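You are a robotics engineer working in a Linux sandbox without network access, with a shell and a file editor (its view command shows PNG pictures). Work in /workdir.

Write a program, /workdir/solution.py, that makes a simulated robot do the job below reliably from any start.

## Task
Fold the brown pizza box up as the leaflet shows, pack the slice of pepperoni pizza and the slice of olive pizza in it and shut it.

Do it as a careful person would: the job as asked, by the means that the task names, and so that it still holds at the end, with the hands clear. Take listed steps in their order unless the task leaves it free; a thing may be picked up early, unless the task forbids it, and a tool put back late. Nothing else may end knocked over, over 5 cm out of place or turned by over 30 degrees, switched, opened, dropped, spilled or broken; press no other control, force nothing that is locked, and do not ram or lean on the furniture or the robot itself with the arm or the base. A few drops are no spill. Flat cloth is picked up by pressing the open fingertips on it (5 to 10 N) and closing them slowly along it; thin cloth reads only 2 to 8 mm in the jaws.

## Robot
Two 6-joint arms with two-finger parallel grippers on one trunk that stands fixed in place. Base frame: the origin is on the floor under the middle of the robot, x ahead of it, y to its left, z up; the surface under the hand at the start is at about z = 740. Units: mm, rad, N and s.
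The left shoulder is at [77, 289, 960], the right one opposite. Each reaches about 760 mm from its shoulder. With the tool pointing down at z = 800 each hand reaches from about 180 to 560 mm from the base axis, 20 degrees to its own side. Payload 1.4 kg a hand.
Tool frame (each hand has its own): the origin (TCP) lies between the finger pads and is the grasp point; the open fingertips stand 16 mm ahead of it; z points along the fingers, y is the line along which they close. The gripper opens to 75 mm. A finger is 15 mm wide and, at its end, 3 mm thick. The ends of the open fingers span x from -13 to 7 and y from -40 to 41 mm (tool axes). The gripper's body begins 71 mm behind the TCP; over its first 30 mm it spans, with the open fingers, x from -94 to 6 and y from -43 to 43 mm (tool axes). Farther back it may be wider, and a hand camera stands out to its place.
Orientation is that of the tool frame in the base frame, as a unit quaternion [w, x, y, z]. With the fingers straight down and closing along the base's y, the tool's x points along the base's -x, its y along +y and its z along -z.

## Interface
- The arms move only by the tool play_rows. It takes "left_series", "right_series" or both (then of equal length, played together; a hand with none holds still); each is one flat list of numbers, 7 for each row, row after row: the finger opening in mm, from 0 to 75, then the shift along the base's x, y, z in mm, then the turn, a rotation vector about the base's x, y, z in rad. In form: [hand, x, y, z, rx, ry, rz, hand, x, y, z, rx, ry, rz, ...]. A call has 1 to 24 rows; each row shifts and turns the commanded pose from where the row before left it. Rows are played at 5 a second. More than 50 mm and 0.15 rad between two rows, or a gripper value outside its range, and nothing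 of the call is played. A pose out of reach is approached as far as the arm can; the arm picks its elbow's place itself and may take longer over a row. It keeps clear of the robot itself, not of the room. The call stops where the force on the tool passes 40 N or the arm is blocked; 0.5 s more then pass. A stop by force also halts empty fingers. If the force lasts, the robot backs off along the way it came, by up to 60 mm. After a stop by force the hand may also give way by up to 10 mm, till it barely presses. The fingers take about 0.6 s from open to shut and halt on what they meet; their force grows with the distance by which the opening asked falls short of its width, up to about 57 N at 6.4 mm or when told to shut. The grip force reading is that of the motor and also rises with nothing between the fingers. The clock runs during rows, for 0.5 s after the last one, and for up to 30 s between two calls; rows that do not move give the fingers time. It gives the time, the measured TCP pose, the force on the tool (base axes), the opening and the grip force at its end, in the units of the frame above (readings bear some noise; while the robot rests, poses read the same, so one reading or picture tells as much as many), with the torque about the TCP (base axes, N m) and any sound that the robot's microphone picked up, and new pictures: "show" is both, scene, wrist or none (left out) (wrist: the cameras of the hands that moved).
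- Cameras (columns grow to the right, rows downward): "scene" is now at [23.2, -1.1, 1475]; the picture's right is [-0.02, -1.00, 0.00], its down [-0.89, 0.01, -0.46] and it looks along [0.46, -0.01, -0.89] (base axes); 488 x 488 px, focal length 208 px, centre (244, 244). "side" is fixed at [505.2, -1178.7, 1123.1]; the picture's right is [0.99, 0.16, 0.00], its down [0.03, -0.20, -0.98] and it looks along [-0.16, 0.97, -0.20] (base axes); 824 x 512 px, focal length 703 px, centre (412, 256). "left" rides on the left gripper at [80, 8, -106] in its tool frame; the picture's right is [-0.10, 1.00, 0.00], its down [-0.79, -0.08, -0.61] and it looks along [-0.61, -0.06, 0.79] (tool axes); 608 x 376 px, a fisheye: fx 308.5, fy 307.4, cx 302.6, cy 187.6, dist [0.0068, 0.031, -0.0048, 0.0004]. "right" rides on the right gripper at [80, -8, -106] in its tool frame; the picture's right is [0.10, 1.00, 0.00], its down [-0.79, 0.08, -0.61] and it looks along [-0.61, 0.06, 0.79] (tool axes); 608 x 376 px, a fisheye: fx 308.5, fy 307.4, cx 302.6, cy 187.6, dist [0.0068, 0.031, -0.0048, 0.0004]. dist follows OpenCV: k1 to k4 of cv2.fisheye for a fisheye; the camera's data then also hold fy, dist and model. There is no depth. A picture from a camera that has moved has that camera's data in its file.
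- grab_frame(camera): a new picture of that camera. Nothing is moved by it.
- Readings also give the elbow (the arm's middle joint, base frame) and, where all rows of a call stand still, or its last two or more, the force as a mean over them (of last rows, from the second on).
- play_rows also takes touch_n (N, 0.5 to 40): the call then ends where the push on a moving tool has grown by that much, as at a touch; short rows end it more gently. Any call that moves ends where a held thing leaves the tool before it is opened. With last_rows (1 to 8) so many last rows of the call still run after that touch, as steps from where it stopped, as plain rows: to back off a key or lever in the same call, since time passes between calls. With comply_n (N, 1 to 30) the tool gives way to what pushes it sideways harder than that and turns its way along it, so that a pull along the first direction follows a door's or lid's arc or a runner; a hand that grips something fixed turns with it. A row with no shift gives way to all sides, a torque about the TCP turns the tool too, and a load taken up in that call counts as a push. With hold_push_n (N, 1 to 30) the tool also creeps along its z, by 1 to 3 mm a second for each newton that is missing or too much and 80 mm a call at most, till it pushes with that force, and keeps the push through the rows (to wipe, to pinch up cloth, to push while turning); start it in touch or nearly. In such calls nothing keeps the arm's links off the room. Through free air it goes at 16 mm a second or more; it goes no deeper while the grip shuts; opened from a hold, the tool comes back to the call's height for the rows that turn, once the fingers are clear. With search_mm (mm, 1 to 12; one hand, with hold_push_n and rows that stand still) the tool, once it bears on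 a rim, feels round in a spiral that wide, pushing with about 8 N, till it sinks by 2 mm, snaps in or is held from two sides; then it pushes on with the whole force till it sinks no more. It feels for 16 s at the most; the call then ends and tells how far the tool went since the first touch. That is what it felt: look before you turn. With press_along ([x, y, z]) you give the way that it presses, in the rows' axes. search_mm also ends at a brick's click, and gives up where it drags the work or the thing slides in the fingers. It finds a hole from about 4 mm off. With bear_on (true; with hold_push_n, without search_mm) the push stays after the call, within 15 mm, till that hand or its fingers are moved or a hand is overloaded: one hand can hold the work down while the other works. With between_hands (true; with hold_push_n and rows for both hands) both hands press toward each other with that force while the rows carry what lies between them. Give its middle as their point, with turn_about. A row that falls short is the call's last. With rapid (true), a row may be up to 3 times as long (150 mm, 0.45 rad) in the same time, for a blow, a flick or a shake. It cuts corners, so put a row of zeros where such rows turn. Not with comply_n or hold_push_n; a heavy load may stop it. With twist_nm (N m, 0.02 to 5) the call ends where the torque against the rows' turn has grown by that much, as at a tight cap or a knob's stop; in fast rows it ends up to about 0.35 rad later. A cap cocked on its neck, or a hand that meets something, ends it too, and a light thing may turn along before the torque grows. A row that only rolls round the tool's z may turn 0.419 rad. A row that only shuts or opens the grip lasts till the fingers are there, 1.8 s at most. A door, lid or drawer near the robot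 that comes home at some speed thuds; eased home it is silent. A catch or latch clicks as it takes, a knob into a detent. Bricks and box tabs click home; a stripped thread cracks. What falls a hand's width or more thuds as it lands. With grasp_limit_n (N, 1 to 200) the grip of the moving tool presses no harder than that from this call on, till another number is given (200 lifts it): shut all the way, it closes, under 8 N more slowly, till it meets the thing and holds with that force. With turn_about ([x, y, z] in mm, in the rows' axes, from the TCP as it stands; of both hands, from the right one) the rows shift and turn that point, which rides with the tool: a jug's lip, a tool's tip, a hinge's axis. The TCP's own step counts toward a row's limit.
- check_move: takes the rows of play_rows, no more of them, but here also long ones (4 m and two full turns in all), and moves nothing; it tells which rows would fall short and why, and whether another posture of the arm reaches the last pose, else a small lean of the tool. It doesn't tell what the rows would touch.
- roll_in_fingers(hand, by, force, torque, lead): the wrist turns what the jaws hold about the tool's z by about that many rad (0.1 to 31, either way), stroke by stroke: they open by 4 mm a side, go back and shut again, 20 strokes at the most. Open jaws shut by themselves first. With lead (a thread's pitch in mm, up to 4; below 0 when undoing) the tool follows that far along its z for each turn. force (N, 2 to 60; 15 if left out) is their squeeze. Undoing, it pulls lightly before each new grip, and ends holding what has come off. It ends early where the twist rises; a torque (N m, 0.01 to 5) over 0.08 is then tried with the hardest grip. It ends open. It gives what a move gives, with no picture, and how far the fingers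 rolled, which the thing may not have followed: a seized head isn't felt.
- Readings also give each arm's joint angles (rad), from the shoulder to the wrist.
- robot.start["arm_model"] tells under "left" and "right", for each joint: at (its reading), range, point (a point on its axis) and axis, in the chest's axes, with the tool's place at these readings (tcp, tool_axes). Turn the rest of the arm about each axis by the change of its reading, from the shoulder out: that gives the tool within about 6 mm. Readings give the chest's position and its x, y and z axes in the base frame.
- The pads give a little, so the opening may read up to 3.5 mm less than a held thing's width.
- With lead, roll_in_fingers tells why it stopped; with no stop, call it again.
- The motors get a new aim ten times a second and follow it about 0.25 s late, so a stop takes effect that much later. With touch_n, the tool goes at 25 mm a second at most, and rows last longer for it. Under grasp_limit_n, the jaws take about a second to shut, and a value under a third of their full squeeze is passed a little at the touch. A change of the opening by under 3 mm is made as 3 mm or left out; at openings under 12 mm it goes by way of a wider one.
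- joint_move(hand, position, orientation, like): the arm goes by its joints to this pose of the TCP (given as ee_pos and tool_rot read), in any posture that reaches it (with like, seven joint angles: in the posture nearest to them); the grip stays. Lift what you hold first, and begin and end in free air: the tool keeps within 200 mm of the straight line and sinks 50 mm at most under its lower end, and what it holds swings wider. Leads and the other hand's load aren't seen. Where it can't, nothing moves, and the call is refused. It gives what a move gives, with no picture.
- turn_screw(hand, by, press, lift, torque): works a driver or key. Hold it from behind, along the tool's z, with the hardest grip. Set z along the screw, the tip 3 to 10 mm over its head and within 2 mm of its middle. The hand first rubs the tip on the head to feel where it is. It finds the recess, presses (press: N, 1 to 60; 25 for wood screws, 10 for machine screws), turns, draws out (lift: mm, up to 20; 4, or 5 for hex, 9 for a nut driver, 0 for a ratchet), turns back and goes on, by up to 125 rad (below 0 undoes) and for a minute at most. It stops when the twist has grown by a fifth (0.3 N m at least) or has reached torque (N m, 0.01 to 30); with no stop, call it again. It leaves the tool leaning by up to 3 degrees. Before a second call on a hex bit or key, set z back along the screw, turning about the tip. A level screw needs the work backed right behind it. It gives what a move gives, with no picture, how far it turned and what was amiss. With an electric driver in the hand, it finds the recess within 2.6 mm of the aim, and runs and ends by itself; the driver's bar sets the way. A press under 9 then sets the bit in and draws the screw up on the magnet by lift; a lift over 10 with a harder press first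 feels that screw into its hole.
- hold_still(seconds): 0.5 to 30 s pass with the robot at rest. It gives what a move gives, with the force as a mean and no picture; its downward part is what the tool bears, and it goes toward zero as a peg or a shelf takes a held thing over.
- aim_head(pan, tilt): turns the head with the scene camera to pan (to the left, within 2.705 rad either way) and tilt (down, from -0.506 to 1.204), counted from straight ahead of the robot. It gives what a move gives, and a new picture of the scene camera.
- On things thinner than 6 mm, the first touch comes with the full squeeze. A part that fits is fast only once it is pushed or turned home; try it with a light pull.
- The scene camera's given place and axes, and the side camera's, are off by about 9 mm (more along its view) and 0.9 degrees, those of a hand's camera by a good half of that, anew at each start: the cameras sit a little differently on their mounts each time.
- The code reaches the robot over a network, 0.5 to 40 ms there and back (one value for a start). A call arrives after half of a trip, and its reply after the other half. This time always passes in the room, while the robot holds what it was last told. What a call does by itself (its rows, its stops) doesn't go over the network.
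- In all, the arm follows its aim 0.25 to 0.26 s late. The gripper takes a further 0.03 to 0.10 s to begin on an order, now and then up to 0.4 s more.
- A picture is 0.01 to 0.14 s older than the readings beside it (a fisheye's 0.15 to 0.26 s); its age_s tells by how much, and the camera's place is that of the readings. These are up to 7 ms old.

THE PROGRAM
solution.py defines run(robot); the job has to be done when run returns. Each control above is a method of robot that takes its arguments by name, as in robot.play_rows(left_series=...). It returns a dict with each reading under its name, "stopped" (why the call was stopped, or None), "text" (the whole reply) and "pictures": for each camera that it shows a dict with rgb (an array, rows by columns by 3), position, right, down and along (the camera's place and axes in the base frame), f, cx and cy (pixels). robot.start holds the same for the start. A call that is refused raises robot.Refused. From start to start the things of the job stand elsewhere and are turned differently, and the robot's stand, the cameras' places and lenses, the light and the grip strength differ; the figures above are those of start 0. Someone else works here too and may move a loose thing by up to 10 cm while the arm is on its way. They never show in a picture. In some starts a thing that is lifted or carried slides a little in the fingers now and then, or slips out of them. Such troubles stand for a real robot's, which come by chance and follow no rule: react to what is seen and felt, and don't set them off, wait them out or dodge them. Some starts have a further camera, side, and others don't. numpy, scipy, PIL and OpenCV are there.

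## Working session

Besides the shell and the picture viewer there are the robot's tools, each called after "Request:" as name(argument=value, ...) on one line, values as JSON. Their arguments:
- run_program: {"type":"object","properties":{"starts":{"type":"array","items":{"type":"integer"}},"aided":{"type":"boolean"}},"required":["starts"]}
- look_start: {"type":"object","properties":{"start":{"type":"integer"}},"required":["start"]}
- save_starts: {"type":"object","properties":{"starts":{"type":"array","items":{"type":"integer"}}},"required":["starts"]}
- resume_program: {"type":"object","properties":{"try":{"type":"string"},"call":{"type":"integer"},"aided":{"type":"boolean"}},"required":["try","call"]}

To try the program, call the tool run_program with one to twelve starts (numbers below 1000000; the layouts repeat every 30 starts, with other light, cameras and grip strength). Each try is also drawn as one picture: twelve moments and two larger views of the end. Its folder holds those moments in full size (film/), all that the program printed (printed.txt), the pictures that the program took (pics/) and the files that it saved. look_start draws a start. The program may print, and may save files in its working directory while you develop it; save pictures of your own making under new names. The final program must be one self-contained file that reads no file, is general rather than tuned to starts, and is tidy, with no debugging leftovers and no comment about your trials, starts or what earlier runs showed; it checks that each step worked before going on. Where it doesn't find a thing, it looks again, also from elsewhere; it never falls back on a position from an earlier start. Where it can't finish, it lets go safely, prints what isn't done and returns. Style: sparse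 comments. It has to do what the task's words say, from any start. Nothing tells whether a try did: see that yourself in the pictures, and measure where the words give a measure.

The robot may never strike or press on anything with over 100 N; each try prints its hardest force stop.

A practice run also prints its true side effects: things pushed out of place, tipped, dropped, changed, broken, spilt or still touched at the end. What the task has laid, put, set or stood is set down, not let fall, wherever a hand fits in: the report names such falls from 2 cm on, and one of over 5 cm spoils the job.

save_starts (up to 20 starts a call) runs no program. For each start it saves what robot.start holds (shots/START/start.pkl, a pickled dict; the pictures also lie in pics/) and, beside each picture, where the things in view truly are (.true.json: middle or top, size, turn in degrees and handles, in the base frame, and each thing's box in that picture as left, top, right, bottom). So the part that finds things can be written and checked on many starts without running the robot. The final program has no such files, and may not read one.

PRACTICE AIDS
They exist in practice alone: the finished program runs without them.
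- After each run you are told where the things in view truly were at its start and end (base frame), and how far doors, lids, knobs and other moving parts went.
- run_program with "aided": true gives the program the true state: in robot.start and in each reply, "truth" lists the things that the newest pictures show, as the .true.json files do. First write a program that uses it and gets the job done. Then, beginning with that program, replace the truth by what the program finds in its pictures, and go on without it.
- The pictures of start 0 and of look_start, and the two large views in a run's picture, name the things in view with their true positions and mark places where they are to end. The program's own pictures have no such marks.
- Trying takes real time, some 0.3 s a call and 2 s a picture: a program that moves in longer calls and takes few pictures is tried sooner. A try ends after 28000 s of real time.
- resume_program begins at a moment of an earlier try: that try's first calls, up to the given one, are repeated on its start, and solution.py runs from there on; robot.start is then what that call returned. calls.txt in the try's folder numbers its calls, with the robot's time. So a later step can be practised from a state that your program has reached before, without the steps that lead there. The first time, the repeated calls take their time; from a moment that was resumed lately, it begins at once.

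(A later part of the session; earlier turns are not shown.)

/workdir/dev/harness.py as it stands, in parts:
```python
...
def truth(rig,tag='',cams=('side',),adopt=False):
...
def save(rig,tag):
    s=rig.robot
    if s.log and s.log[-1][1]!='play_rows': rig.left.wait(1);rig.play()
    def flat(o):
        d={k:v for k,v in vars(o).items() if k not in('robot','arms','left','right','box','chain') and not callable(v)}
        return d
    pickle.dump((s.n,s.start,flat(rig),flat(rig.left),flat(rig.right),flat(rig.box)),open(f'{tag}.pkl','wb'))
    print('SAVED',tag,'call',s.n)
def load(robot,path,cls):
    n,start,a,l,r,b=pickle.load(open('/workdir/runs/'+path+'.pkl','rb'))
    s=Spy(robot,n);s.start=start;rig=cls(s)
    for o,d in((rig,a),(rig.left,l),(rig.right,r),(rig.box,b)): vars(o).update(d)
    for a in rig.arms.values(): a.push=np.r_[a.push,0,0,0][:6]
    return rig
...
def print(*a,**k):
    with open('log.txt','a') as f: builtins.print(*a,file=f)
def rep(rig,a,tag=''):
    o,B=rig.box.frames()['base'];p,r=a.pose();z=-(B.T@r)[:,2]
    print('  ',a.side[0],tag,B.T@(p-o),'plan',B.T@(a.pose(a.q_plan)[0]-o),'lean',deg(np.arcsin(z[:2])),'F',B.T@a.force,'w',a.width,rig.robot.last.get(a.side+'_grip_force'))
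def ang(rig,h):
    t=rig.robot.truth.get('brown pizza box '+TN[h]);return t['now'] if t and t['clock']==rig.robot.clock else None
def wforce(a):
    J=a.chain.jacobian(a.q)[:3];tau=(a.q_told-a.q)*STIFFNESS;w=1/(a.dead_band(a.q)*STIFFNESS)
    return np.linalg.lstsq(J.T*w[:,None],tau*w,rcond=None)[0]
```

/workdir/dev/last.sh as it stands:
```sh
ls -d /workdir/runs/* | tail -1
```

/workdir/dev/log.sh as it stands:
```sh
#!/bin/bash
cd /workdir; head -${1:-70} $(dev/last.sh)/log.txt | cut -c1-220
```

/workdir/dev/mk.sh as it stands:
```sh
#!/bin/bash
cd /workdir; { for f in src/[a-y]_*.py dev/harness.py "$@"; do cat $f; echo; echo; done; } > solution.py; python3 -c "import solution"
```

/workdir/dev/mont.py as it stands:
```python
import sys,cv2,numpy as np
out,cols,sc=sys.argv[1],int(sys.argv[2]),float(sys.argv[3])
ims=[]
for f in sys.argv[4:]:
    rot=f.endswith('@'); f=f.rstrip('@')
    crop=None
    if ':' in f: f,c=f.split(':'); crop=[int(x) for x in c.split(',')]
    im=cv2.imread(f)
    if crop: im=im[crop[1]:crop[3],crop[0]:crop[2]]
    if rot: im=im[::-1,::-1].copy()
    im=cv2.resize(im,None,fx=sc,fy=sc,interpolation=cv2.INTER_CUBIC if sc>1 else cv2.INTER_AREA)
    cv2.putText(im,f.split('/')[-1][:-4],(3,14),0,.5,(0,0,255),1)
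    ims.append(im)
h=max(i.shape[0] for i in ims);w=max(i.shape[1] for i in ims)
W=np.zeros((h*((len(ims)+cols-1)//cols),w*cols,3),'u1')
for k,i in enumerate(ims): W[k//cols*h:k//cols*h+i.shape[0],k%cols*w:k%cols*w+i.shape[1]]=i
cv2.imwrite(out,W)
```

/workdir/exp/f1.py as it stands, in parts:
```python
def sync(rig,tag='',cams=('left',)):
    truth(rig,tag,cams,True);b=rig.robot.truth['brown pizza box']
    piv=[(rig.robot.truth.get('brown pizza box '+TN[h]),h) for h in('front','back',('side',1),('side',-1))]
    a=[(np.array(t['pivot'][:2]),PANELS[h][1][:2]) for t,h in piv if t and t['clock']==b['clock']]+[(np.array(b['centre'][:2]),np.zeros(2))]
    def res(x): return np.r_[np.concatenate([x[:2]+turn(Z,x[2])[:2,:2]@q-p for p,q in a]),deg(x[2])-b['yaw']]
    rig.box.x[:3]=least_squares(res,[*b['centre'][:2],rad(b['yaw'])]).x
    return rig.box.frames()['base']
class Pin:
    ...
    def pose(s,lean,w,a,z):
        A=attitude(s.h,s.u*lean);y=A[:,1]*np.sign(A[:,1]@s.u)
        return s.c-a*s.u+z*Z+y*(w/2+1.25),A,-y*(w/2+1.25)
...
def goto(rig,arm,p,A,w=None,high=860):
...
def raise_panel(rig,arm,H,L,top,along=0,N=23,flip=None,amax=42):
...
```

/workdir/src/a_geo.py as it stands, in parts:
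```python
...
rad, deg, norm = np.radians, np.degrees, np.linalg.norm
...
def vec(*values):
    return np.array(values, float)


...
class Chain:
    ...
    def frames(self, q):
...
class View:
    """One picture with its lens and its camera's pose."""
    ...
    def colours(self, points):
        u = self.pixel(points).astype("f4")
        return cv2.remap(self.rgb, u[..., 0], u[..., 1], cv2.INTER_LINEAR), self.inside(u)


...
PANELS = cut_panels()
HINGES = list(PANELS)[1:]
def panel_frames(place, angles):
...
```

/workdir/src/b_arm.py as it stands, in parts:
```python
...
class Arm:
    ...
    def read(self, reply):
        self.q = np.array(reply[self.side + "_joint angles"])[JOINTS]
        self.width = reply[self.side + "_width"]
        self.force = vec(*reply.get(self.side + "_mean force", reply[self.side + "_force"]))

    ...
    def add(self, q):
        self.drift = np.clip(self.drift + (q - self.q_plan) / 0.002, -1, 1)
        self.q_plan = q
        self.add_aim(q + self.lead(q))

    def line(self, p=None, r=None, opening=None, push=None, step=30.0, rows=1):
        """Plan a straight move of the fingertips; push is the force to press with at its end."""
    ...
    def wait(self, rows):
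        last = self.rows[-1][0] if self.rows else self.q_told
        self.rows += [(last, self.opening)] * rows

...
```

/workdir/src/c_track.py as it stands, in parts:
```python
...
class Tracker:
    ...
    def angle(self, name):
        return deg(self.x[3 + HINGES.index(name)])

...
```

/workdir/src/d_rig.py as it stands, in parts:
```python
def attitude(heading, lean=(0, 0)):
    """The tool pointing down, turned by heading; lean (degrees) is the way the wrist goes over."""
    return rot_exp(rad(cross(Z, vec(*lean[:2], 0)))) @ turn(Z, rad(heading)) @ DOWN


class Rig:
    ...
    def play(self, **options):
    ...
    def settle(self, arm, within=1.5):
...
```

```bash
cd /workdir && python3 dev/mont.py dev/m.png 2 1.0 runs/003_start8/pics/003_left.png runs/003_start8/pics/004_left.png runs/003_start8/pics/006_left.png runs/003_start8/pics/007_left.png; grep -ho '"name": "brown pizza box [a-z ]*\(wing\|flap\)[^}]*' shots/*/pics/*.true.json | head -3; python3 - <<'E'
import json,glob
seen=set()
for f in sorted(glob.glob('/workdir/shots/*/pics/*.true.json')):
    d=json.load(open(f))
    d=d if isinstance(d,list) else d.get('things',d)
    for t in d:
        if t['name'] in seen: continue
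        seen.add(t['name'])
        if 'wing' in t['name'] or 'flap' in t['name'] or 'leaf' in t['name']: print(f[15:18],json.dumps(t)[:420])
E
```

```text
"name": "brown pizza box left lid wing", "centre": [174.0, 309.0, 741.0], "handles": [[157.0, 311.0, 741.0]], "moves": "turns", "axis": [-0.58, 0.81, 0.0], "pivot": [191.0, 318.0, 741.0], "now": 0.0, "shut_open": [90.0, 0.0], "box": [383, -102, 527, 17]
"name": "brown pizza box left lid wing", "centre": [174.0, 309.0, 741.0], "handles": [[157.0, 311.0, 741.0]], "moves": "turns", "axis": [-0.58, 0.81, 0.0], "pivot": [191.0, 318.0, 741.0], "now": 0.0, "shut_open": [90.0, 0.0]
"name": "brown pizza box left lid wing", "centre": [174.0, 309.0, 741.0], "handles": [[157.0, 311.0, 741.0]], "moves": "turns", "axis": [-0.58, 0.81, 0.0], "pivot": [191.0, 318.0, 741.0], "now": 0.0, "shut_open": [90.0, 0.0], "box": [106, 252, 149, 275]
1/p {"name": "brown pizza box left lid wing", "centre": [174.0, 309.0, 741.0], "handles": [[157.0, 311.0, 741.0]], "moves": "turns", "axis": [-0.58, 0.81, 0.0], "pivot": [191.0, 318.0, 741.0], "now": 0.0, "shut_open": [90.0, 0.0], "box": [383, -102, 527, 17]}
16/ {"name": "brown pizza box right lid wing", "centre": [366.0, 490.0, 741.0], "handles": [[368.0, 507.0, 741.0]], "moves": "turns", "axis": [0.68, -0.73, 0.0], "pivot": [354.0, 475.0, 741.0], "now": 0.0, "shut_open": [90.0, 0.0], "box": [209, 62, 311, 160]}
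16/ {"name": "brown pizza box lid flap", "centre": [222.0, 496.0, 741.0], "handles": [[213.0, 505.0, 741.0]], "moves": "turns", "axis": [0.73, 0.68, 0.0], "pivot": [235.0, 482.0, 741.0], "now": 0.0, "shut_open": [90.0, 0.0], "box": [159, -70, 312, 62]}
8/p {"name": "pizza box leaflet", "centre": [651.0, 271.0, 873.0], "size": [420.0, 193.0, 265.0], "yaw": -94.0, "tilt": 0, "foot_top_z": [740.0, 1005.0], "box": [128, 190, 476, 407]}
```

View /workdir/dev/m.png

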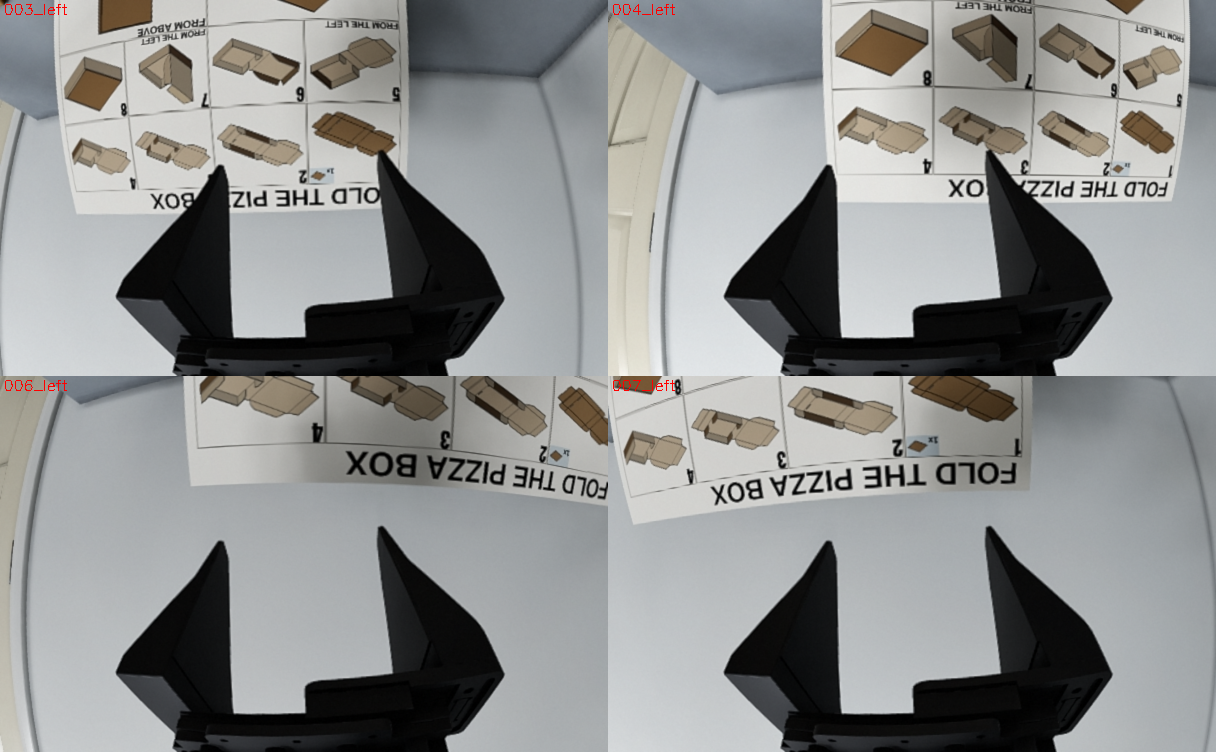

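```bash
cd /workdir && cat dev/lay.py dev/ortho.py; python3 - <<'E'
import json,glob
for s in range(30):
    T={}
    for f in sorted(glob.glob(f'/workdir/shots/{s}/pics/*.true.json')):
        d=json.load(open(f))
        for t in (d if isinstance(d,list) else d.get('things',d)): T[t['name']]=t
    g=lambda n:(tuple(int(v) for v in T[n]['centre'][:2])+(int(T[n]['yaw']),)) if n in T else None
    print(s,g('brown pizza box'),g('wooden serving board'),g('pizza box leaflet'),[n for n in T if 'pizza' not in n and 'board' not in n])
E
```

```text
import json,glob,pickle,numpy as np
from PIL import Image
for s in range(30):
    T={}
    for f in glob.glob(f'shots/{s}/pics/*.true.json'):
        for t in json.load(open(f))['things']: T[t['name']]=t
    d=pickle.load(open(f'shots/{s}/start.pkl','rb'))
    o=f'{s} '
    for n in T:
        t=T[n]
        if 'size' in t: o+=f"| {n.split()[-2][:3]}{n.split()[-1][:3]} {[int(x) for x in t.get('centre',t.get('top'))]} {[int(x) for x in t['size']]} {t['yaw']:.0f}"
    print(o, list(d['pictures']), d['chest position'], d['left_ee_pos'], d['right_ee_pos'])
ims=[Image.open(f'shots/{s}/pics/000_scene.png').crop((60,100,428,400)) for s in range(30)]
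for k in range(2):
    W=Image.new('RGB',(368*5,300*3))
    for i in range(15): W.paste(ims[k*15+i],(368*(i%5),300*(i//5)))
    W.save(f'dev/all{k}.png')
import json,glob,pickle,numpy as np,cv2,sys
acc=[]
for s in [16,19,21,29,18,5,2,20]:
    T={}
    for f in glob.glob(f'shots/{s}/pics/*.true.json'):
        for t in json.load(open(f))['things']: T[t['name']]=t
    b=T['brown pizza box']; y=np.radians(b['yaw']); c=np.array(b['centre'])
    d=pickle.load(open(f'shots/{s}/start.pkl','rb'));p=d['pictures']['scene']
    X,Y=np.meshgrid(np.arange(-160,160,.7),np.arange(380,-230,-.7))
    P=np.stack([c[0]+X*np.cos(y)-Y*np.sin(y),c[1]+X*np.sin(y)+Y*np.cos(y),X*0+743],-1)-p['position']
    u=P@p['right']/(P@p['along'])*p['f']+p['cx'];v=P@p['down']/(P@p['along'])*p['f']+p['cy']
    acc.append(cv2.remap(p['rgb'],u.astype('f4'),v.astype('f4'),cv2.INTER_CUBIC))
cv2.imwrite('dev/o.png',np.hstack(acc[:4])[...,::-1])
0 (296, 130, 28) (370, -220, -34) None []
1 (390, 182, 36) None None []
2 (449, 195, 1) None None []
3 (422, 230, -5) (379, -134, 52) None []
4 (374, 93, -25) (317, -277, -7) None []
5 (442, 63, -17) (373, -312, -5) None []
6 (370, 222, 8) None None []
7 (349, 91, -29) (365, -241, -105) None []
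8 (273, 264, 13) None (651, 271, -94) []
9 (314, 79, 11) (304, -234, 120) None []
10 (375, 157, -15) None None []
11 (357, 203, -28) None None []
12 (303, 166, -33) (351, -123, -72) None []
13 (407, 174, 21) None None []
14 (345, 243, -6) (367, -124, -162) None []
15 (370, 255, 7) None None []
16 (448, 253, 43) None None []
17 (309, 186, -5) None None []
18 (485, 266, 3) None None []
19 (492, 319, -15) (510, -95, 38) None []
20 (428, 278, 24) None None []
21 (496, 246, -15) (476, -93, -98) None []
22 (331, 124, 3) (509, -290, -5) None []
23 (307, 163, -5) None None []
24 (340, 200, 7) None None []
25 (401, 110, -9) (365, -238, -152) None []
26 (371, 133, -3) None None []
27 (375, 116, 14) None None []
28 (394, 239, 26) None None []
29 (416, 128, 34) (430, -225, -105) None []
```

```bash
cd /workdir && cat > dev/ortho2.py <<'E'
import json,glob,pickle,sys
exec(open('src/a_geo.py').read())
acc=[]
for s in range(30):
    T={}
    for f in glob.glob(f'shots/{s}/pics/*.true.json'):
        for t in json.load(open(f))['things']: T[t['name']]=t
    b=T['brown pizza box']
    d=pickle.load(open(f'shots/{s}/start.pkl','rb'))
    yy,xx=np.meshgrid(np.arange(800,-520,-4.4),np.arange(950,0,-4.4))
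    P=np.stack([xx,yy,xx*0+741],-1);I=np.zeros(xx.shape+(3,),'u1')
    for n in('side','left','right','scene'):
        if n not in d['pictures']: continue
        v=View(d['pictures'][n],n);c,m=v.colours(P);m&=((P-v.p)@v.r[:,2]>0)&((c.max(2)>50)|(I.max(2)==0));I[m]=c[m]
    px=lambda p:np.c_[(800-p[:,1])/4.4,(950-p[:,0])/4.4].astype('i4')
    for n,(p,r) in panel_frames([*b['centre'][:2],rad(b['yaw'])],np.zeros(14)).items(): cv2.polylines(I,[px(p+PANELS[n][3]@r.T)],True,(255,255,0))
    for y in(300,-300): cv2.circle(I,tuple(int(v) for v in px(np.array([[60,y]]))[0]),int(490/4.4),(0,255,0))
    cv2.putText(I,str(s),(3,16),0,.6,(255,0,0),2);acc.append(I)
cv2.imwrite('dev/o.png',np.vstack([np.hstack(acc[i:i+6]) for i in range(0,30,6)])[...,::-1])
E
python3 dev/ortho2.py
```

```text
(no output)
```

View /workdir/dev/o.png

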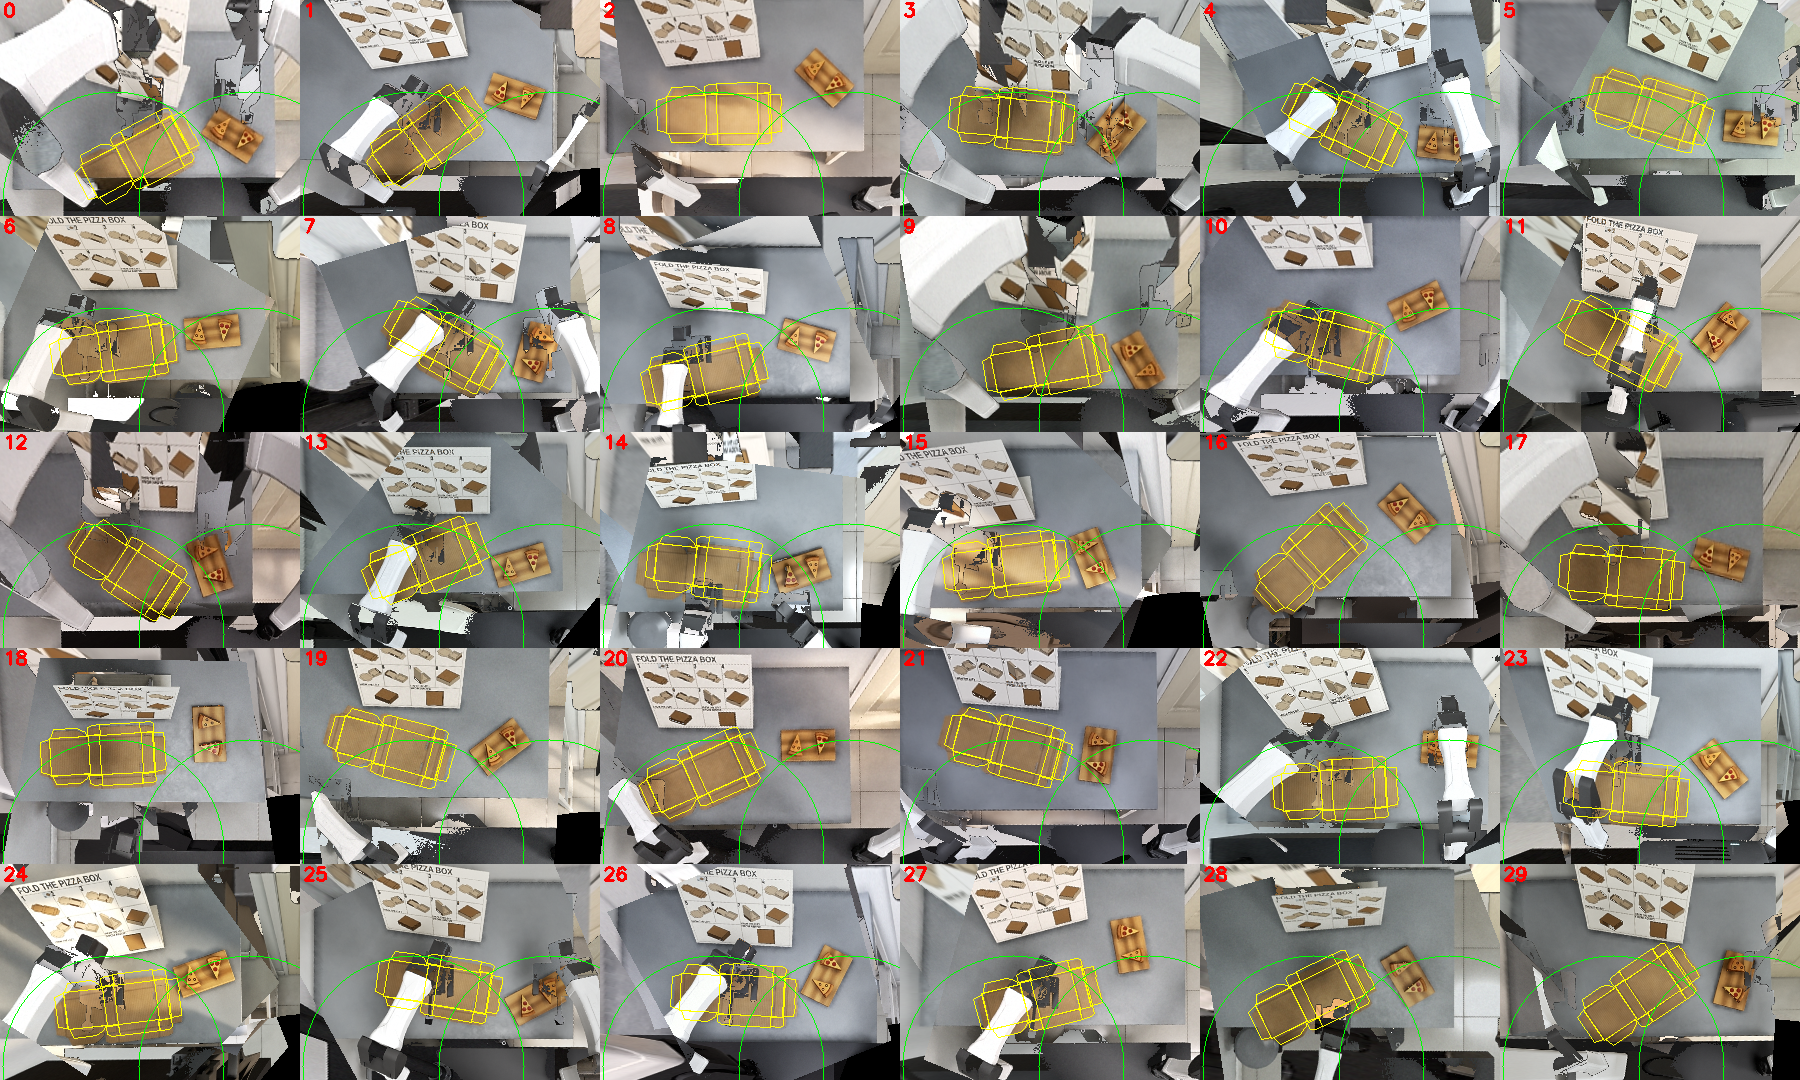

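```bash
cd /workdir && cat > exp/e14.py <<'E'
def run(robot):
    rig=load(robot,'021_start22/s',Rig)
    raise_panel(rig,rig.left,('side',-1),48.2,150)
    sync(rig,'end',('side','left'));save(rig,'sides')
E
dev/mk.sh exp/f1.py exp/e14.py
```

```text
(no output)
```

Request:
resume_program(try="021_start22", call=114, aided=true)

```text
start 22: the program ran to its end; ended at 274 s after 60 calls; force stops 0; side effects: none; picture: runs/023_start22/film.png
truly, at the start (base frame, mm): brown pizza box middle [331.0, 124.0, 741.0], turned 3.0 degrees; slice of pepperoni pizza middle [505.0, -343.0, 761.0], turned -105.0 degrees; brown pizza box inside top [330.0, 125.0, 743.0], turned 3.0 degrees; slice of olive pizza middle [513.0, -236.0, 761.0], turned 77.0 degrees; brown pizza box front wall middle [336.0, 8.0, 741.0], turned to -0.0 degrees (shut 90.0, open 0.0); brown pizza box left side middle [220.0, 119.0, 741.0], turned to 0.0 degrees (shut 90.0, open 0.0); brown pizza box wall top middle [337.0, -19.0, 741.0], turned to -0.0 degrees (shut 90.0, open 0.0); brown pizza box left front ear middle [225.0, 1.0, 741.0], turned to -0.0 degrees (shut 90.0, open 0.0); brown pizza box right side middle [441.0, 129.0, 741.0], turned to 0.0 degrees (shut 90.0, open 0.0); wooden serving board middle [509.0, -290.0, 746.0], turned -5.0 degrees; brown pizza box inner wall middle [338.0, -46.0, 741.0], turned to 0.0 degrees (shut 90.0, open 0.0); brown pizza box back wall middle [325.0, 239.0, 741.0], turned to -0.0 degrees (shut 90.0, open 0.0); brown pizza box right front ear middle [446.0, 11.0, 741.0], turned to -0.0 degrees (shut 90.0, open 0.0); brown pizza box left back ear middle [215.0, 234.0, 741.0], turned to 0.0 degrees (shut 90.0, open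 0.0); brown pizza box right back ear middle [436.0, 244.0, 741.0], turned to 0.0 degrees (shut 90.0, open 0.0); brown pizza box lid middle [320.0, 350.0, 741.0], turned to 0.0 degrees (shut 90.0, open 0.0)
truly, at the end (base frame, mm): brown pizza box middle [372.0, 121.0, 742.0], turned -2.0 degrees; slice of pepperoni pizza middle [505.0, -343.0, 761.0], turned -105.0 degrees; brown pizza box inside top [372.0, 122.0, 743.0], turned -2.0 degrees; slice of olive pizza middle [513.0, -236.0, 761.0], turned 77.0 degrees; brown pizza box left side middle [280.0, 124.0, 765.0], turned to 77.0 degrees (shut 90.0, open 0.0); brown pizza box left front ear middle [277.0, 6.0, 765.0], turned to 0.7 degrees (shut 90.0, open 0.0); brown pizza box left back ear middle [284.0, 239.0, 765.0], turned to 0.7 degrees (shut 90.0, open 0.0); brown pizza box front wall middle [368.0, 5.0, 742.0], turned to 0.0 degrees (shut 90.0, open 0.0); brown pizza box back wall middle [376.0, 236.0, 741.0], turned to -0.0 degrees (shut 90.0, open 0.0); brown pizza box wall top middle [367.0, -22.0, 742.0], turned to -0.0 degrees (shut 90.0, open 0.0); brown pizza box right side middle [462.0, 118.0, 765.0], turned to 81.6 degrees (shut 90.0, open 0.0); brown pizza box inner wall middle [366.0, -49.0, 742.0], turned to -0.0 degrees (shut 90.0, open 0.0); brown pizza box right front ear middle [463.0, 1.0, 765.0], turned to -9.2 degrees (shut 90.0, open 0.0); brown pizza box right back ear middle [470.0, 232.0, 765.0], turned to -9.2 degrees (shut 90.0, open 0.0); brown pizza box left lid wing middle [279.0, 353.0, 742.0], turned to 0.0 degrees (shut 90.0, open 0.0); brown pizza box lid middle [379.0, 347.0, 741.0], turned to 0.0 degrees (shut 90.0, open 0.0)
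truly, parts that move: brown pizza box front wall turns from 90 (shut) to 0 (open) degrees: -0 at the start, -0 to 0.2 on the way, 0 at the end; brown pizza box left side turns from 90 (shut) to 0 (open) degrees: 0 at the start, 0 to 140.3 on the way, 77 at the end; brown pizza box wall top turns from 90 (shut) to 0 (open) degrees: -0 at the start, -0 to -0 on the way, -0 at the end; brown pizza box left front ear turns from 90 (shut) to 0 (open) degrees: -0 at the start, -11.5 to 0.7 on the way, 0.7 at the end; brown pizza box right side turns from 90 (shut) to 0 (open) degrees: 0 at the start, 0 to 146.8 on the way, 81.6 at the end; brown pizza box inner wall turns from 90 (shut) to 0 (open) degrees: 0 at the start, 0 to 0 on the way, -0 at the end; brown pizza box back wall turns from 90 (shut) to 0 (open) degrees: -0 at the start, -0 to 0.1 on the way, -0 at the end; brown pizza box right front ear turns from 90 (shut) to 0 (open) degrees: -0 at the start, -27.9 to -0 on the way, -9.2 at the end
```

```bash
cd /workdir && dev/log.sh 50
```

```text
T 116 184s stroke: box [367.0, 122.0, 742.0] -3.0 t0 flap? s+=82 fe+=-9 be+=-9 w+?
   light pin [-10.3   5.2] out [51.   3.9] lean 1.2 w 58.8 g 10.4 F [ -6.  -24.5] ang 0.8 [366.0, 122.0, 741.0] -3.0 0
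   rolled pin [-11.1   4.7] out [45.5 23.5] lean -18.4 w 57.1 g 14.0 F [ -4.2 -26.4] ang 26.0 [366.0, 122.0, 741.0] -3.0 0
T 124 199s stroke: box [366.0, 122.0, 742.0] -3.0 t0 flap? s+=82 fe+=-9 be+=-9 w+? s-=7
   touch pin [-17.2   5. ] out [50.7  8. ] lean -2.6 w 65.5 g 20.0 F [ -3.2 -27.9] ang 8.7 [366.0, 122.0, 741.0] -3.0 0
   ('stuck', 52, 61) pin [-20.4   3.5] out [28.8 35.1] lean -32.7 w 55.9 g 0.1 F [ -2.6 -25.7] ang 7.3 [366.0, 122.0, 741.0] -3.0 0
T 132 211s stroke: box [366.0, 122.0, 742.0] -3.0 t0 flap? s+=82 fe+=-9 be+=-9 w+? s-=7
   touch pin [-19.1   4.9] out [50.8  7.6] lean -2.2 w 67.4 g 10.9 F [ -3.4 -28.2] ang 9.6 [366.0, 122.0, 741.0] -3.0 0
   ('stuck', 52, 62) pin [-20.9   3.6] out [31.4 35.7] lean -31.6 w 58.8 g 3.4 F [ -3.2 -26.5] ang 47.3 [367.0, 122.0, 741.0] -3.0 0
T 140 222s stroke: box [368.0, 122.0, 742.0] -3.0 t0 flap? s+=82 fe+=-9 be+=-9 w+? s-=19
   touch pin [-20.4   5. ] out [49.2  8.3] lean -2.8 w 67.2 g 19.2 F [ -2.3 -26.4] ang 19.4 [367.0, 122.0, 741.0] -3.0 0
   ('stuck', 69, 58) pin [-21.    3.5] out [26.4 35.5] lean -34.0 w 54.7 g 6.0 F [ -3.4 -26.7] ang 64.3 [368.0, 122.0, 741.0] -2.0 0
T 148 234s stroke: box [368.0, 122.0, 742.0] -2.0 t0 flap? s+=82 fe+=-9 be+=-9 w+? s-=29
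   touch pin [-26.2   4.9] out [44.4  7.9] lean -2.4 w 68.2 g 11.1 F [ -2.4 -26.8] ang 33.4 [368.0, 121.0, 741.0] -2.0 0
   ('stuck', 84, 52) pin [-29.2   3.4] out [11.9 28.9] lean -31.8 w 45.8 g 0.0 F [ -2.6 -25.3] ang 92.3 [368.0, 121.0, 741.0] -2.0 0
   ('swept', 124, 28) pin [-29.5   2.8] out [-5.1 18.4] lean -32.6 w 26.4 g 0.2 F [ -3.5 -26. ] ang 116.5 [368.0, 121.0, 741.0] -2.0 0
T 157 249s stroke: box [372.0, 121.0, 742.0] -2.0 t0 flap? s+=82 fe+=-9 be+=-9 w+? s-=59
   ('swept', 150, 23) pin [-38.5   2.5] out [-17.5  16.6] lean -34.0 w 22.8 g 5.7 F [ -2.4 -25. ] ang 139.3 [372.0, 121.0, 741.0] -2.0 0
T 164 261s stroke: box [372.0, 121.0, 742.0] -2.0 t0 flap? s+=82 fe+=-9 be+=-9 w+? s-=73
   ('swept', 150, 23) pin [-39.8   2.3] out [-18.4  16.7] lean -33.9 w 23.3 g 6.0 F [ -2.8 -25.4] ang 140.3 [372.0, 121.0, 741.0] -2.0 0
T 171 273s stroke: box [372.0, 121.0, 742.0] -2.0 t0 flap? s+=82 fe+=-9 be+=-9 w+? s-=77 fe-=1 be-=1
T 173 273s end: box [372.0, 121.0, 742.0] -2.0 t0 flap? s+=82 fe+=-9 be+=-9 w+? s-=77 fe-=1 be-=1
SAVED sides call 174
```

```bash
cd /workdir && cat >> exp/f1.py <<'E'


def hold(rig,arm,at,h,lean,N=12):
    o,B=rig.box.frames()['base'];A=B@attitude(h,lean);p=o+B@vec(*at,0)
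    goto(rig,arm,p+Z*20,A,0);arm.line(p+Z*4,step=6);arm.line(push=(0,0,-N),rows=2);rig.play(grasp_limit_n=10)
def lift(rig,arm,z=870):
    arm.line(push=(0,0,0),rows=2);p,A=arm.pose(arm.q_plan);arm.line(vec(*p[:2],z))
def ear(rig,arm,H,h,lean=(0,0),top=160,d=16,rho=32):
    o,B=rig.box.frames()['base'];A=B@attitude(h,lean);x=rig.box.x[3:17].copy();i=HINGES.index(H);_,pt,out,_=PANELS[H]
    def tip(t,back=0):
        x[i]=rad(t);p,r=panel_frames(rig.box.x[:3],x)[H];n=-r[:,2]
        c=p+r@(vec(133*H[1],pt[1],0)+out*rho)+n*(1.4+back+(6+.44*d)*abs(n@A[:,0])+(2.5+.2*d)*abs(n@A[:,1]))
        return c+A@vec(.44*d,0,d),-n
    t0=rig.box.angle(H);p,n=tip(t0,9)
    goto(rig,arm,p+Z*30,A,0);rig.settle(arm);arm.line(p)
    for t in np.linspace(t0,top,14): p,n=tip(t);arm.line(p,push=n*1.5)
    arm.wait(2);rig.play();truth(rig,'ear',(arm.side,));rep(rig,arm)
    arm.line(push=(0,0,0));arm.line(tip(top-30)[0]);arm.line(tip(top-60)[0]);lift(rig,arm,820);rig.play();sync(rig,'ear',(arm.side,))
E
cat > exp/e15.py <<'E'
def run(robot):
    rig=load(robot,'023_start22/sides',Rig);L,R=rig.left,rig.right
    sync(rig,'s',('side',))
    hold(rig,L,(0,170),0,(0,10))
    ear(rig,R,('front ear',-1),70,(0,-5));ear(rig,R,('front ear',1),70,(-10,-10))
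    lift(rig,L);rig.play();hold(rig,R,(0,-170),60,(-10,-15))
    ear(rig,L,('back ear',1),70);ear(rig,L,('back ear',-1),60)
    sync(rig,'end',('side','left'));save(rig,'ears')
E
dev/mk.sh exp/f1.py exp/e15.py
```

```text
(no output)
```

Request:
resume_program(try="023_start22", call=174, aided=true)

```text
start 22: the program ran to its end; ended at 335 s after 38 calls; force stops 0; side effects: pizza box inner is still touched; picture: runs/024_start22/film.png
truly, at the start (base frame, mm): brown pizza box middle [331.0, 124.0, 741.0], turned 3.0 degrees; slice of pepperoni pizza middle [505.0, -343.0, 761.0], turned -105.0 degrees; brown pizza box inside top [330.0, 125.0, 743.0], turned 3.0 degrees; slice of olive pizza middle [513.0, -236.0, 761.0], turned 77.0 degrees; brown pizza box front wall middle [336.0, 8.0, 741.0], turned to -0.0 degrees (shut 90.0, open 0.0); brown pizza box left side middle [220.0, 119.0, 741.0], turned to 0.0 degrees (shut 90.0, open 0.0); brown pizza box wall top middle [337.0, -19.0, 741.0], turned to -0.0 degrees (shut 90.0, open 0.0); brown pizza box left front ear middle [225.0, 1.0, 741.0], turned to -0.0 degrees (shut 90.0, open 0.0); brown pizza box right side middle [441.0, 129.0, 741.0], turned to 0.0 degrees (shut 90.0, open 0.0); wooden serving board middle [509.0, -290.0, 746.0], turned -5.0 degrees; brown pizza box inner wall middle [338.0, -46.0, 741.0], turned to 0.0 degrees (shut 90.0, open 0.0); brown pizza box back wall middle [325.0, 239.0, 741.0], turned to -0.0 degrees (shut 90.0, open 0.0); brown pizza box right front ear middle [446.0, 11.0, 741.0], turned to -0.0 degrees (shut 90.0, open 0.0); brown pizza box left back ear middle [215.0, 234.0, 741.0], turned to 0.0 degrees (shut 90.0, open 0.0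); brown pizza box right back ear middle [436.0, 244.0, 741.0], turned to 0.0 degrees (shut 90.0, open 0.0); brown pizza box lid middle [320.0, 350.0, 741.0], turned to 0.0 degrees (shut 90.0, open 0.0)
truly, at the end (base frame, mm): brown pizza box middle [362.0, 117.0, 742.0], turned -1.0 degrees; slice of pepperoni pizza middle [505.0, -343.0, 761.0], turned -105.0 degrees; brown pizza box inside top [362.0, 118.0, 743.0], turned -1.0 degrees; slice of olive pizza middle [513.0, -236.0, 761.0], turned 77.0 degrees; brown pizza box inner wall middle [359.0, -54.0, 741.0], turned to 0.1 degrees (shut 90.0, open 0.0); brown pizza box wall top middle [360.0, -27.0, 741.0], turned to -0.1 degrees (shut 90.0, open 0.0); brown pizza box left back ear middle [292.0, 207.0, 774.0], turned to 86.8 degrees (shut 90.0, open 0.0); brown pizza box front wall middle [360.0, 1.0, 742.0], turned to 0.0 degrees (shut 90.0, open 0.0); brown pizza box left front ear middle [265.0, 1.0, 764.0], turned to 1.4 degrees (shut 90.0, open 0.0); brown pizza box right front ear middle [445.0, -2.0, 766.0], turned to 9.7 degrees (shut 90.0, open 0.0); brown pizza box back wall middle [364.0, 232.0, 742.0], turned to -0.1 degrees (shut 90.0, open 0.0); brown pizza box left side middle [266.0, 118.0, 764.0], turned to 66.6 degrees (shut 90.0, open 0.0); brown pizza box right back ear middle [448.0, 230.0, 766.0], turned to 12.1 degrees (shut 90.0, open 0.0); brown pizza box left lid wing middle [265.0, 348.0, 742.0], turned to 0.1 degrees (shut 90.0, open 0.0); brown pizza box lid middle [366.0, 343.0, 741.0], turned to 0.1 degrees (shut 90.0, open 0.0); brown pizza box right side middle [452.0, 115.0, 765.0], turned to 82.1 degrees (shut 90.0, open 0.0)
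truly, parts that move: brown pizza box front wall turns from 90 (shut) to 0 (open) degrees: -0 at the start, -1.1 to 0.2 on the way, 0 at the end; brown pizza box left side turns from 90 (shut) to 0 (open) degrees: 0 at the start, 0 to 140.3 on the way, 66.6 at the end; brown pizza box wall top turns from 90 (shut) to 0 (open) degrees: -0 at the start, -0.1 to 1 on the way, -0.1 at the end; brown pizza box left front ear turns from 90 (shut) to 0 (open) degrees: -0 at the start, -11.5 to 1.4 on the way, 1.4 at the end; brown pizza box right side turns from 90 (shut) to 0 (open) degrees: 0 at the start, 0 to 100.2 on the way, 82.1 at the end; brown pizza box inner wall turns from 90 (shut) to 0 (open) degrees: 0 at the start, 0 to 1.4 on the way, 0.1 at the end; brown pizza box back wall turns from 90 (shut) to 0 (open) degrees: -0 at the start, -0.6 to 0.2 on the way, -0.1 at the end; brown pizza box right front ear turns from 90 (shut) to 0 (open) degrees: -0 at the start, -9.2 to 10 on the way, 9.7 at the end
```

```bash
cd /workdir && dev/log.sh 50
```

```text
T 175 274s s: box [372.0, 121.0, 742.0] -2.0 t0 flap? s+=82 fe+=-9 be+=-9 w+? s-=77 fe-=1 be-=1
T 182 290s ear: box [372.0, 121.0, 742.0] -2.0 t0 top=1 inner=1 s+? fe+? be+=-9 s-=99 fe-=1 be-=1
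   r  [-93.6 -71.7  30.9] plan [-82.4 -66.1  32.8] lean [ 2.1 -3.6] F [-1.9 -2.8  1.6] w 0.0 None
T 184 292s ear: box [374.0, 120.0, 742.0] -1.0 t0 top=1 inner=1 s+? fe+? be+=-9 s-=78 fe-=1 be-=1
T 190 302s ear: box [374.0, 120.0, 742.0] -1.0 t0 top=1 inner=1 s+=100 fe+=10 be+=-9 s-? fe-? be-=1
   r  [ 89.7 -70.6  35.9] plan [ 70.7 -66.5  32.3] lean [-14.2  -9.7] F [-0.7 -3.   0.8] w 0.0 None
T 192 304s ear: box [369.0, 119.0, 742.0] -3.0 t0 front=-1 inner=1 s+=83 fe+=10 be+=-9 s-? fe-? be-=1
T 199 320s ear: box [374.0, 115.0, 742.0] -5.0 t0 back=-1 flap? s+=98 fe+=10 be+=12 s-=77 fe-=1 be-=1 w-?
   l  [96.8 84.6 35.2] plan [72.3 54.  32.3] lean [-4.6 -4.9] F [-1.   8.3  2.2] w 0.0 None
T 201 322s ear: box [364.0, 117.0, 742.0] -2.0 t0 flap? s+=84 fe+=10 be+=12 s-=77 fe-=1 be-=1 w-?
T 207 332s ear: box [362.0, 117.0, 742.0] -1.0 t0 flap? s+=82 fe+=10 be+=12 w+? s-=67 fe-=1 be-=166
   l  [-87.4  61.9  30.9] plan [-76.5  57.2  34.9] lean [ 1.7 -1.1] F [ 1.4  1.  -0.3] w 0.0 None
T 209 334s ear: box [362.0, 117.0, 742.0] -1.0 t0 flap? s+=82 fe+=10 be+=12 w+? s-=67 fe-=1 be-=88
T 211 334s end: box [362.0, 117.0, 742.0] -1.0 t0 flap? s+=82 fe+=10 be+=12 w+? s-=67 fe-=1 be-=87
SAVED ears call 212
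```

```bash
cd /workdir && ls runs/024_start22/v runs/024_start22/film; python3 dev/mont.py dev/m.png 2 1.2 runs/024_start22/v/0182* runs/024_start22/v/0190* runs/024_start22/v/0199* runs/024_start22/v/0207*
```

```text
runs/024_start22/film:
00_180s.png
01_193s.png
02_205s.png
03_217s.png
04_228s.png
05_241s.png
06_258s.png
07_273s.png
08_290s.png
09_306s.png
10_325s.png
11_335s.png

runs/024_start22/v:
0175_side_s.png
0182_right_ear.png
0184_right_ear.png
0190_right_ear.png
0192_right_ear.png
0199_left_ear.png
0201_left_ear.png
0207_left_ear.png
0209_left_ear.png
0210_side_end.png
0211_left_end.png
```

View /workdir/dev/m.png

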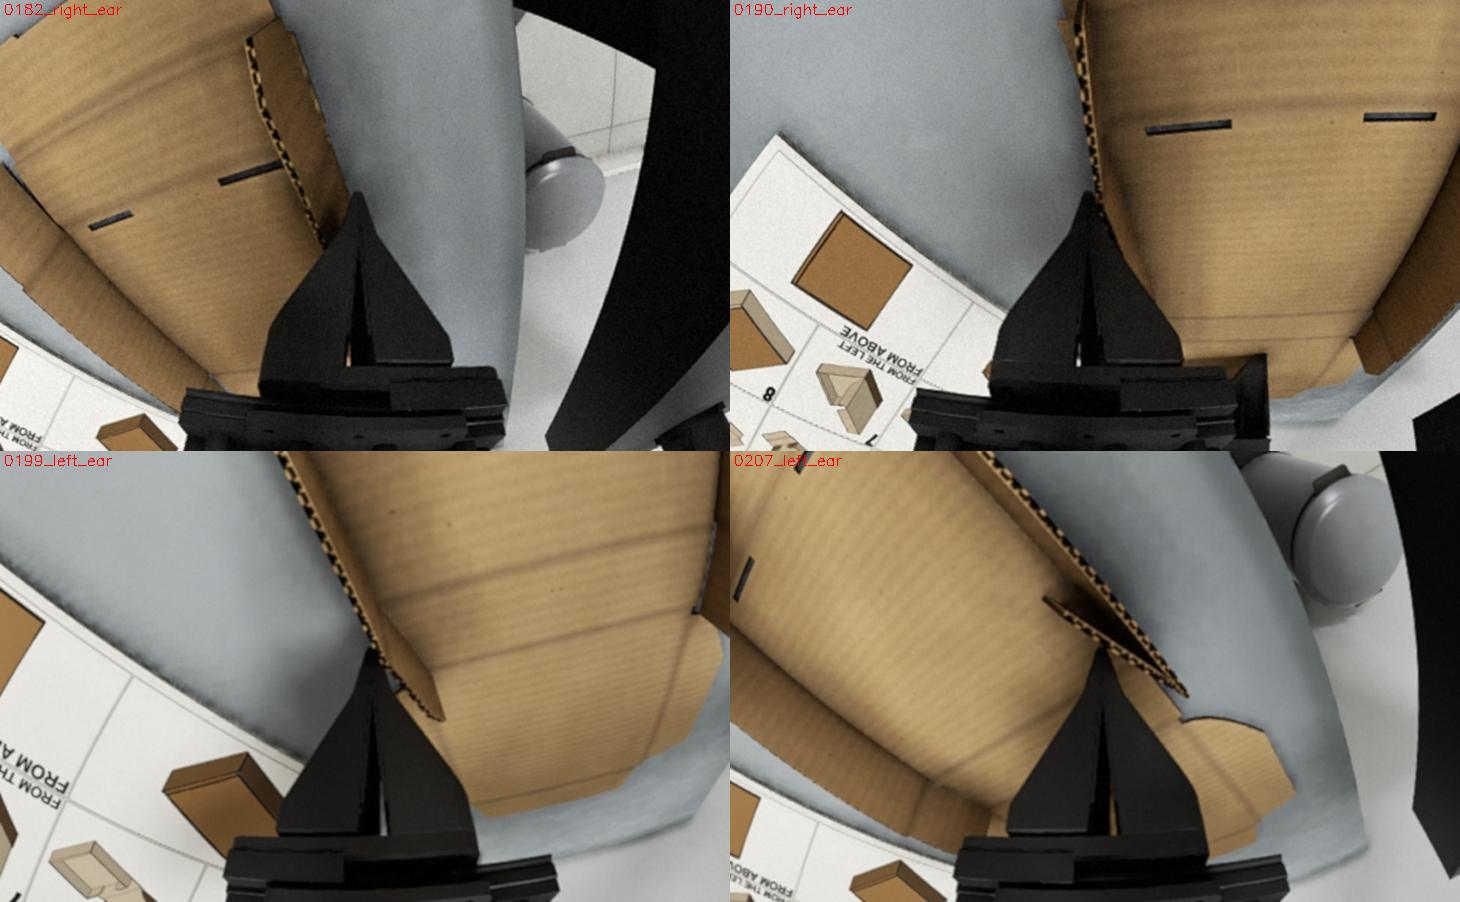

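```bash
cd /workdir && cat > exp/e16.py <<'E'
def run(robot):
    rig=load(robot,'023_start22/sides',Rig);L,R=rig.left,rig.right
    o,B=sync(rig,'s',('side',))
    hold(rig,L,(0,170),0,(0,10))
    H=('front ear',-1);A=B@attitude(100,(0,-15))
    P=lambda x,y,z=26:o+B@vec(x,y,z)
    goto(rig,R,P(-108,-140,70),A,0);rig.settle(R);truth(rig,'',('right',));R.line(P(-108,-140));rig.play()
    def st(t):
        p=B.T@(R.pose()[0]-o);print(t,p,B.T@wforce(R),ang(rig,H),ang(rig,('side',-1)),ang(rig,'front'),rig.robot.truth['brown pizza box']['centre'])
    for x in list(range(-102,-70,4))+[-80,-90,-100,-108]+list(range(-90,-30,8))+[-60,-80,-100]:
        R.line(P(x,-140+max(0,x+75)*.4));R.wait(1);rig.play();st(x)
    truth(rig,'',('right',))
    print(rig.robot.truth['brown pizza box left front ear'],rig.robot.truth['brown pizza box left side'])
E
dev/mk.sh exp/f1.py exp/e16.py
```

```text
(no output)
```

Request:
resume_program(try="023_start22", call=174, aided=true)

```text
start 22: the program crashed; ended at 286 s after 4 calls; force stops 0; side effects: pizza box lid is still touched; picture: runs/025_start22/film.png
truly, at the start (base frame, mm): brown pizza box middle [331.0, 124.0, 741.0], turned 3.0 degrees; slice of pepperoni pizza middle [505.0, -343.0, 761.0], turned -105.0 degrees; brown pizza box inside top [330.0, 125.0, 743.0], turned 3.0 degrees; slice of olive pizza middle [513.0, -236.0, 761.0], turned 77.0 degrees; brown pizza box front wall middle [336.0, 8.0, 741.0], turned to -0.0 degrees (shut 90.0, open 0.0); brown pizza box left side middle [220.0, 119.0, 741.0], turned to 0.0 degrees (shut 90.0, open 0.0); brown pizza box wall top middle [337.0, -19.0, 741.0], turned to -0.0 degrees (shut 90.0, open 0.0); brown pizza box left front ear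 middle [225.0, 1.0, 741.0], turned to -0.0 degrees (shut 90.0, open 0.0); brown pizza box right side middle [441.0, 129.0, 741.0], turned to 0.0 degrees (shut 90.0, open 0.0); wooden serving board middle [509.0, -290.0, 746.0], turned -5.0 degrees; brown pizza box inner wall middle [338.0, -46.0, 741.0], turned to 0.0 degrees (shut 90.0, open 0.0); brown pizza box back wall middle [325.0, 239.0, 741.0], turned to -0.0 degrees (shut 90.0, open 0.0); brown pizza box right front ear middle [446.0, 11.0, 741.0], turned to -0.0 degrees (shut 90.0, open 0.0); brown pizza box left back ear middle [215.0, 234.0, 741.0], turned to 0.0 degrees (shut 90.0, open 0.0); brown pizza box right back ear middle [436.0, 244.0, 741.0], turned to 0.0 degrees (shut 90.0, open 0.0); brown pizza box lid middle [320.0, 350.0, 741.0], turned to 0.0 degrees (shut 90.0, open 0.0)
truly, at the end (base frame, mm): brown pizza box middle [372.0, 121.0, 742.0], turned -2.0 degrees; slice of pepperoni pizza middle [505.0, -343.0, 761.0], turned -105.0 degrees; brown pizza box inside top [372.0, 122.0, 743.0], turned -2.0 degrees; slice of olive pizza middle [513.0, -236.0, 761.0], turned 77.0 degrees; brown pizza box lid middle [379.0, 347.0, 741.0], turned to 0.0 degrees (shut 90.0, open 0.0); brown pizza box back wall middle [376.0, 236.0, 742.0], turned to -0.0 degrees (shut 90.0, open 0.0); brown pizza box left back ear middle [284.0, 239.0, 765.0], turned to 0.7 degrees (shut 90.0, open 0.0); brown pizza box right back ear middle [470.0, 232.0, 765.0], turned to -9.2 degrees (shut 90.0, open 0.0); brown pizza box left lid wing middle [279.0, 353.0, 742.0], turned to 0.0 degrees (shut 90.0, open 0.0); brown pizza box right lid wing middle [480.0, 347.0, 742.0], turned to 0.1 degrees (shut 90.0,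 open 0.0); brown pizza box lid flap middle [383.0, 453.0, 742.0], turned to 0.0 degrees (shut 90.0, open 0.0); brown pizza box left side middle [280.0, 124.0, 765.0], turned to 77.0 degrees (shut 90.0, open 0.0); brown pizza box right side middle [462.0, 118.0, 765.0], turned to 81.6 degrees (shut 90.0, open 0.0); brown pizza box left front ear middle [277.0, 6.0, 765.0], turned to 0.7 degrees (shut 90.0, open 0.0); brown pizza box inner wall middle [366.0, -49.0, 742.0], turned to -0.0 degrees (shut 90.0, open 0.0); brown pizza box wall top middle [367.0, -22.0, 742.0], turned to -0.0 degrees (shut 90.0, open 0.0)
truly, parts that move: brown pizza box front wall turns from 90 (shut) to 0 (open) degrees: -0 at the start, -0 to -0 on the way, 0 at the end; brown pizza box left side turns from 90 (shut) to 0 (open) degrees: 0 at the start, 0 to 77 on the way, 77 at the end; brown pizza box wall top turns from 90 (shut) to 0 (open) degrees: -0 at the start, -0 to -0 on the way, -0 at the end; brown pizza box left front ear turns from 90 (shut) to 0 (open) degrees: -0 at the start, -0 to 0.7 on the way, 0.7 at the end; brown pizza box right side turns from 90 (shut) to 0 (open) degrees: 0 at the start, 0 to 81.6 on the way, 81.6 at the end; brown pizza box inner wall turns from 90 (shut) to 0 (open) degrees: 0 at the start, 0 to 0 on the way, -0 at the end; brown pizza box back wall turns from 90 (shut) to 0 (open) degrees: -0 at the start, -0 to -0 on the way, -0 at the end; brown pizza box right front ear turns from 90 (shut) to 0 (open) degrees: -0 at the start, -9.2 to -0 on the way, -9.2 at the end
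Traceback (most recent call last):
  File "solution.py", line 784, in run
    goto(rig,R,P(-108,-140,70),A,0);rig.settle(R);truth(rig,'',('right',));R.line(P(-108,-140));rig.play()
                                    ~~~~~~~~~~^^^
  File "solution.py", line 581, in settle
    self.play()
    ~~~~~~~~~^^
  File "solution.py", line 570, in play
    reply = self.robot.play_rows(**series, **options)
  File "solution.py", line 613, in g
    if s.strict and (r.get('stopped') or any('out of reach' in k for k in r)): raise RuntimeError('abort')
                                                                               ^^^^^^^^^^^^^^^^^^^^^^^^^^^
RuntimeError: abort
```

```bash
cd /workdir && dev/log.sh 50; tail -1 $(dev/last.sh)/log.txt | cut -c200-700
```

```text
T 175 274s s: box [372.0, 121.0, 742.0] -2.0 t0 flap? s+=82 fe+=-9 be+=-9 w+? s-=77 fe-=1 be-=1
  goto miss 131.94943971482348 1.5270650625947024 [-0.1  0.9  2.7  1.5  0.1  2. ]
  [178 stopped] stopped in row 24 (right hand): the arm was blocked (arm near the robot's body); the commanded pose is now the measured one
  [178] right hand out of reach, approached as far as the arm can row 24 (row 24: the arm would meet the robot's body; short by 2.0 mm and 0.105 rad)
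```

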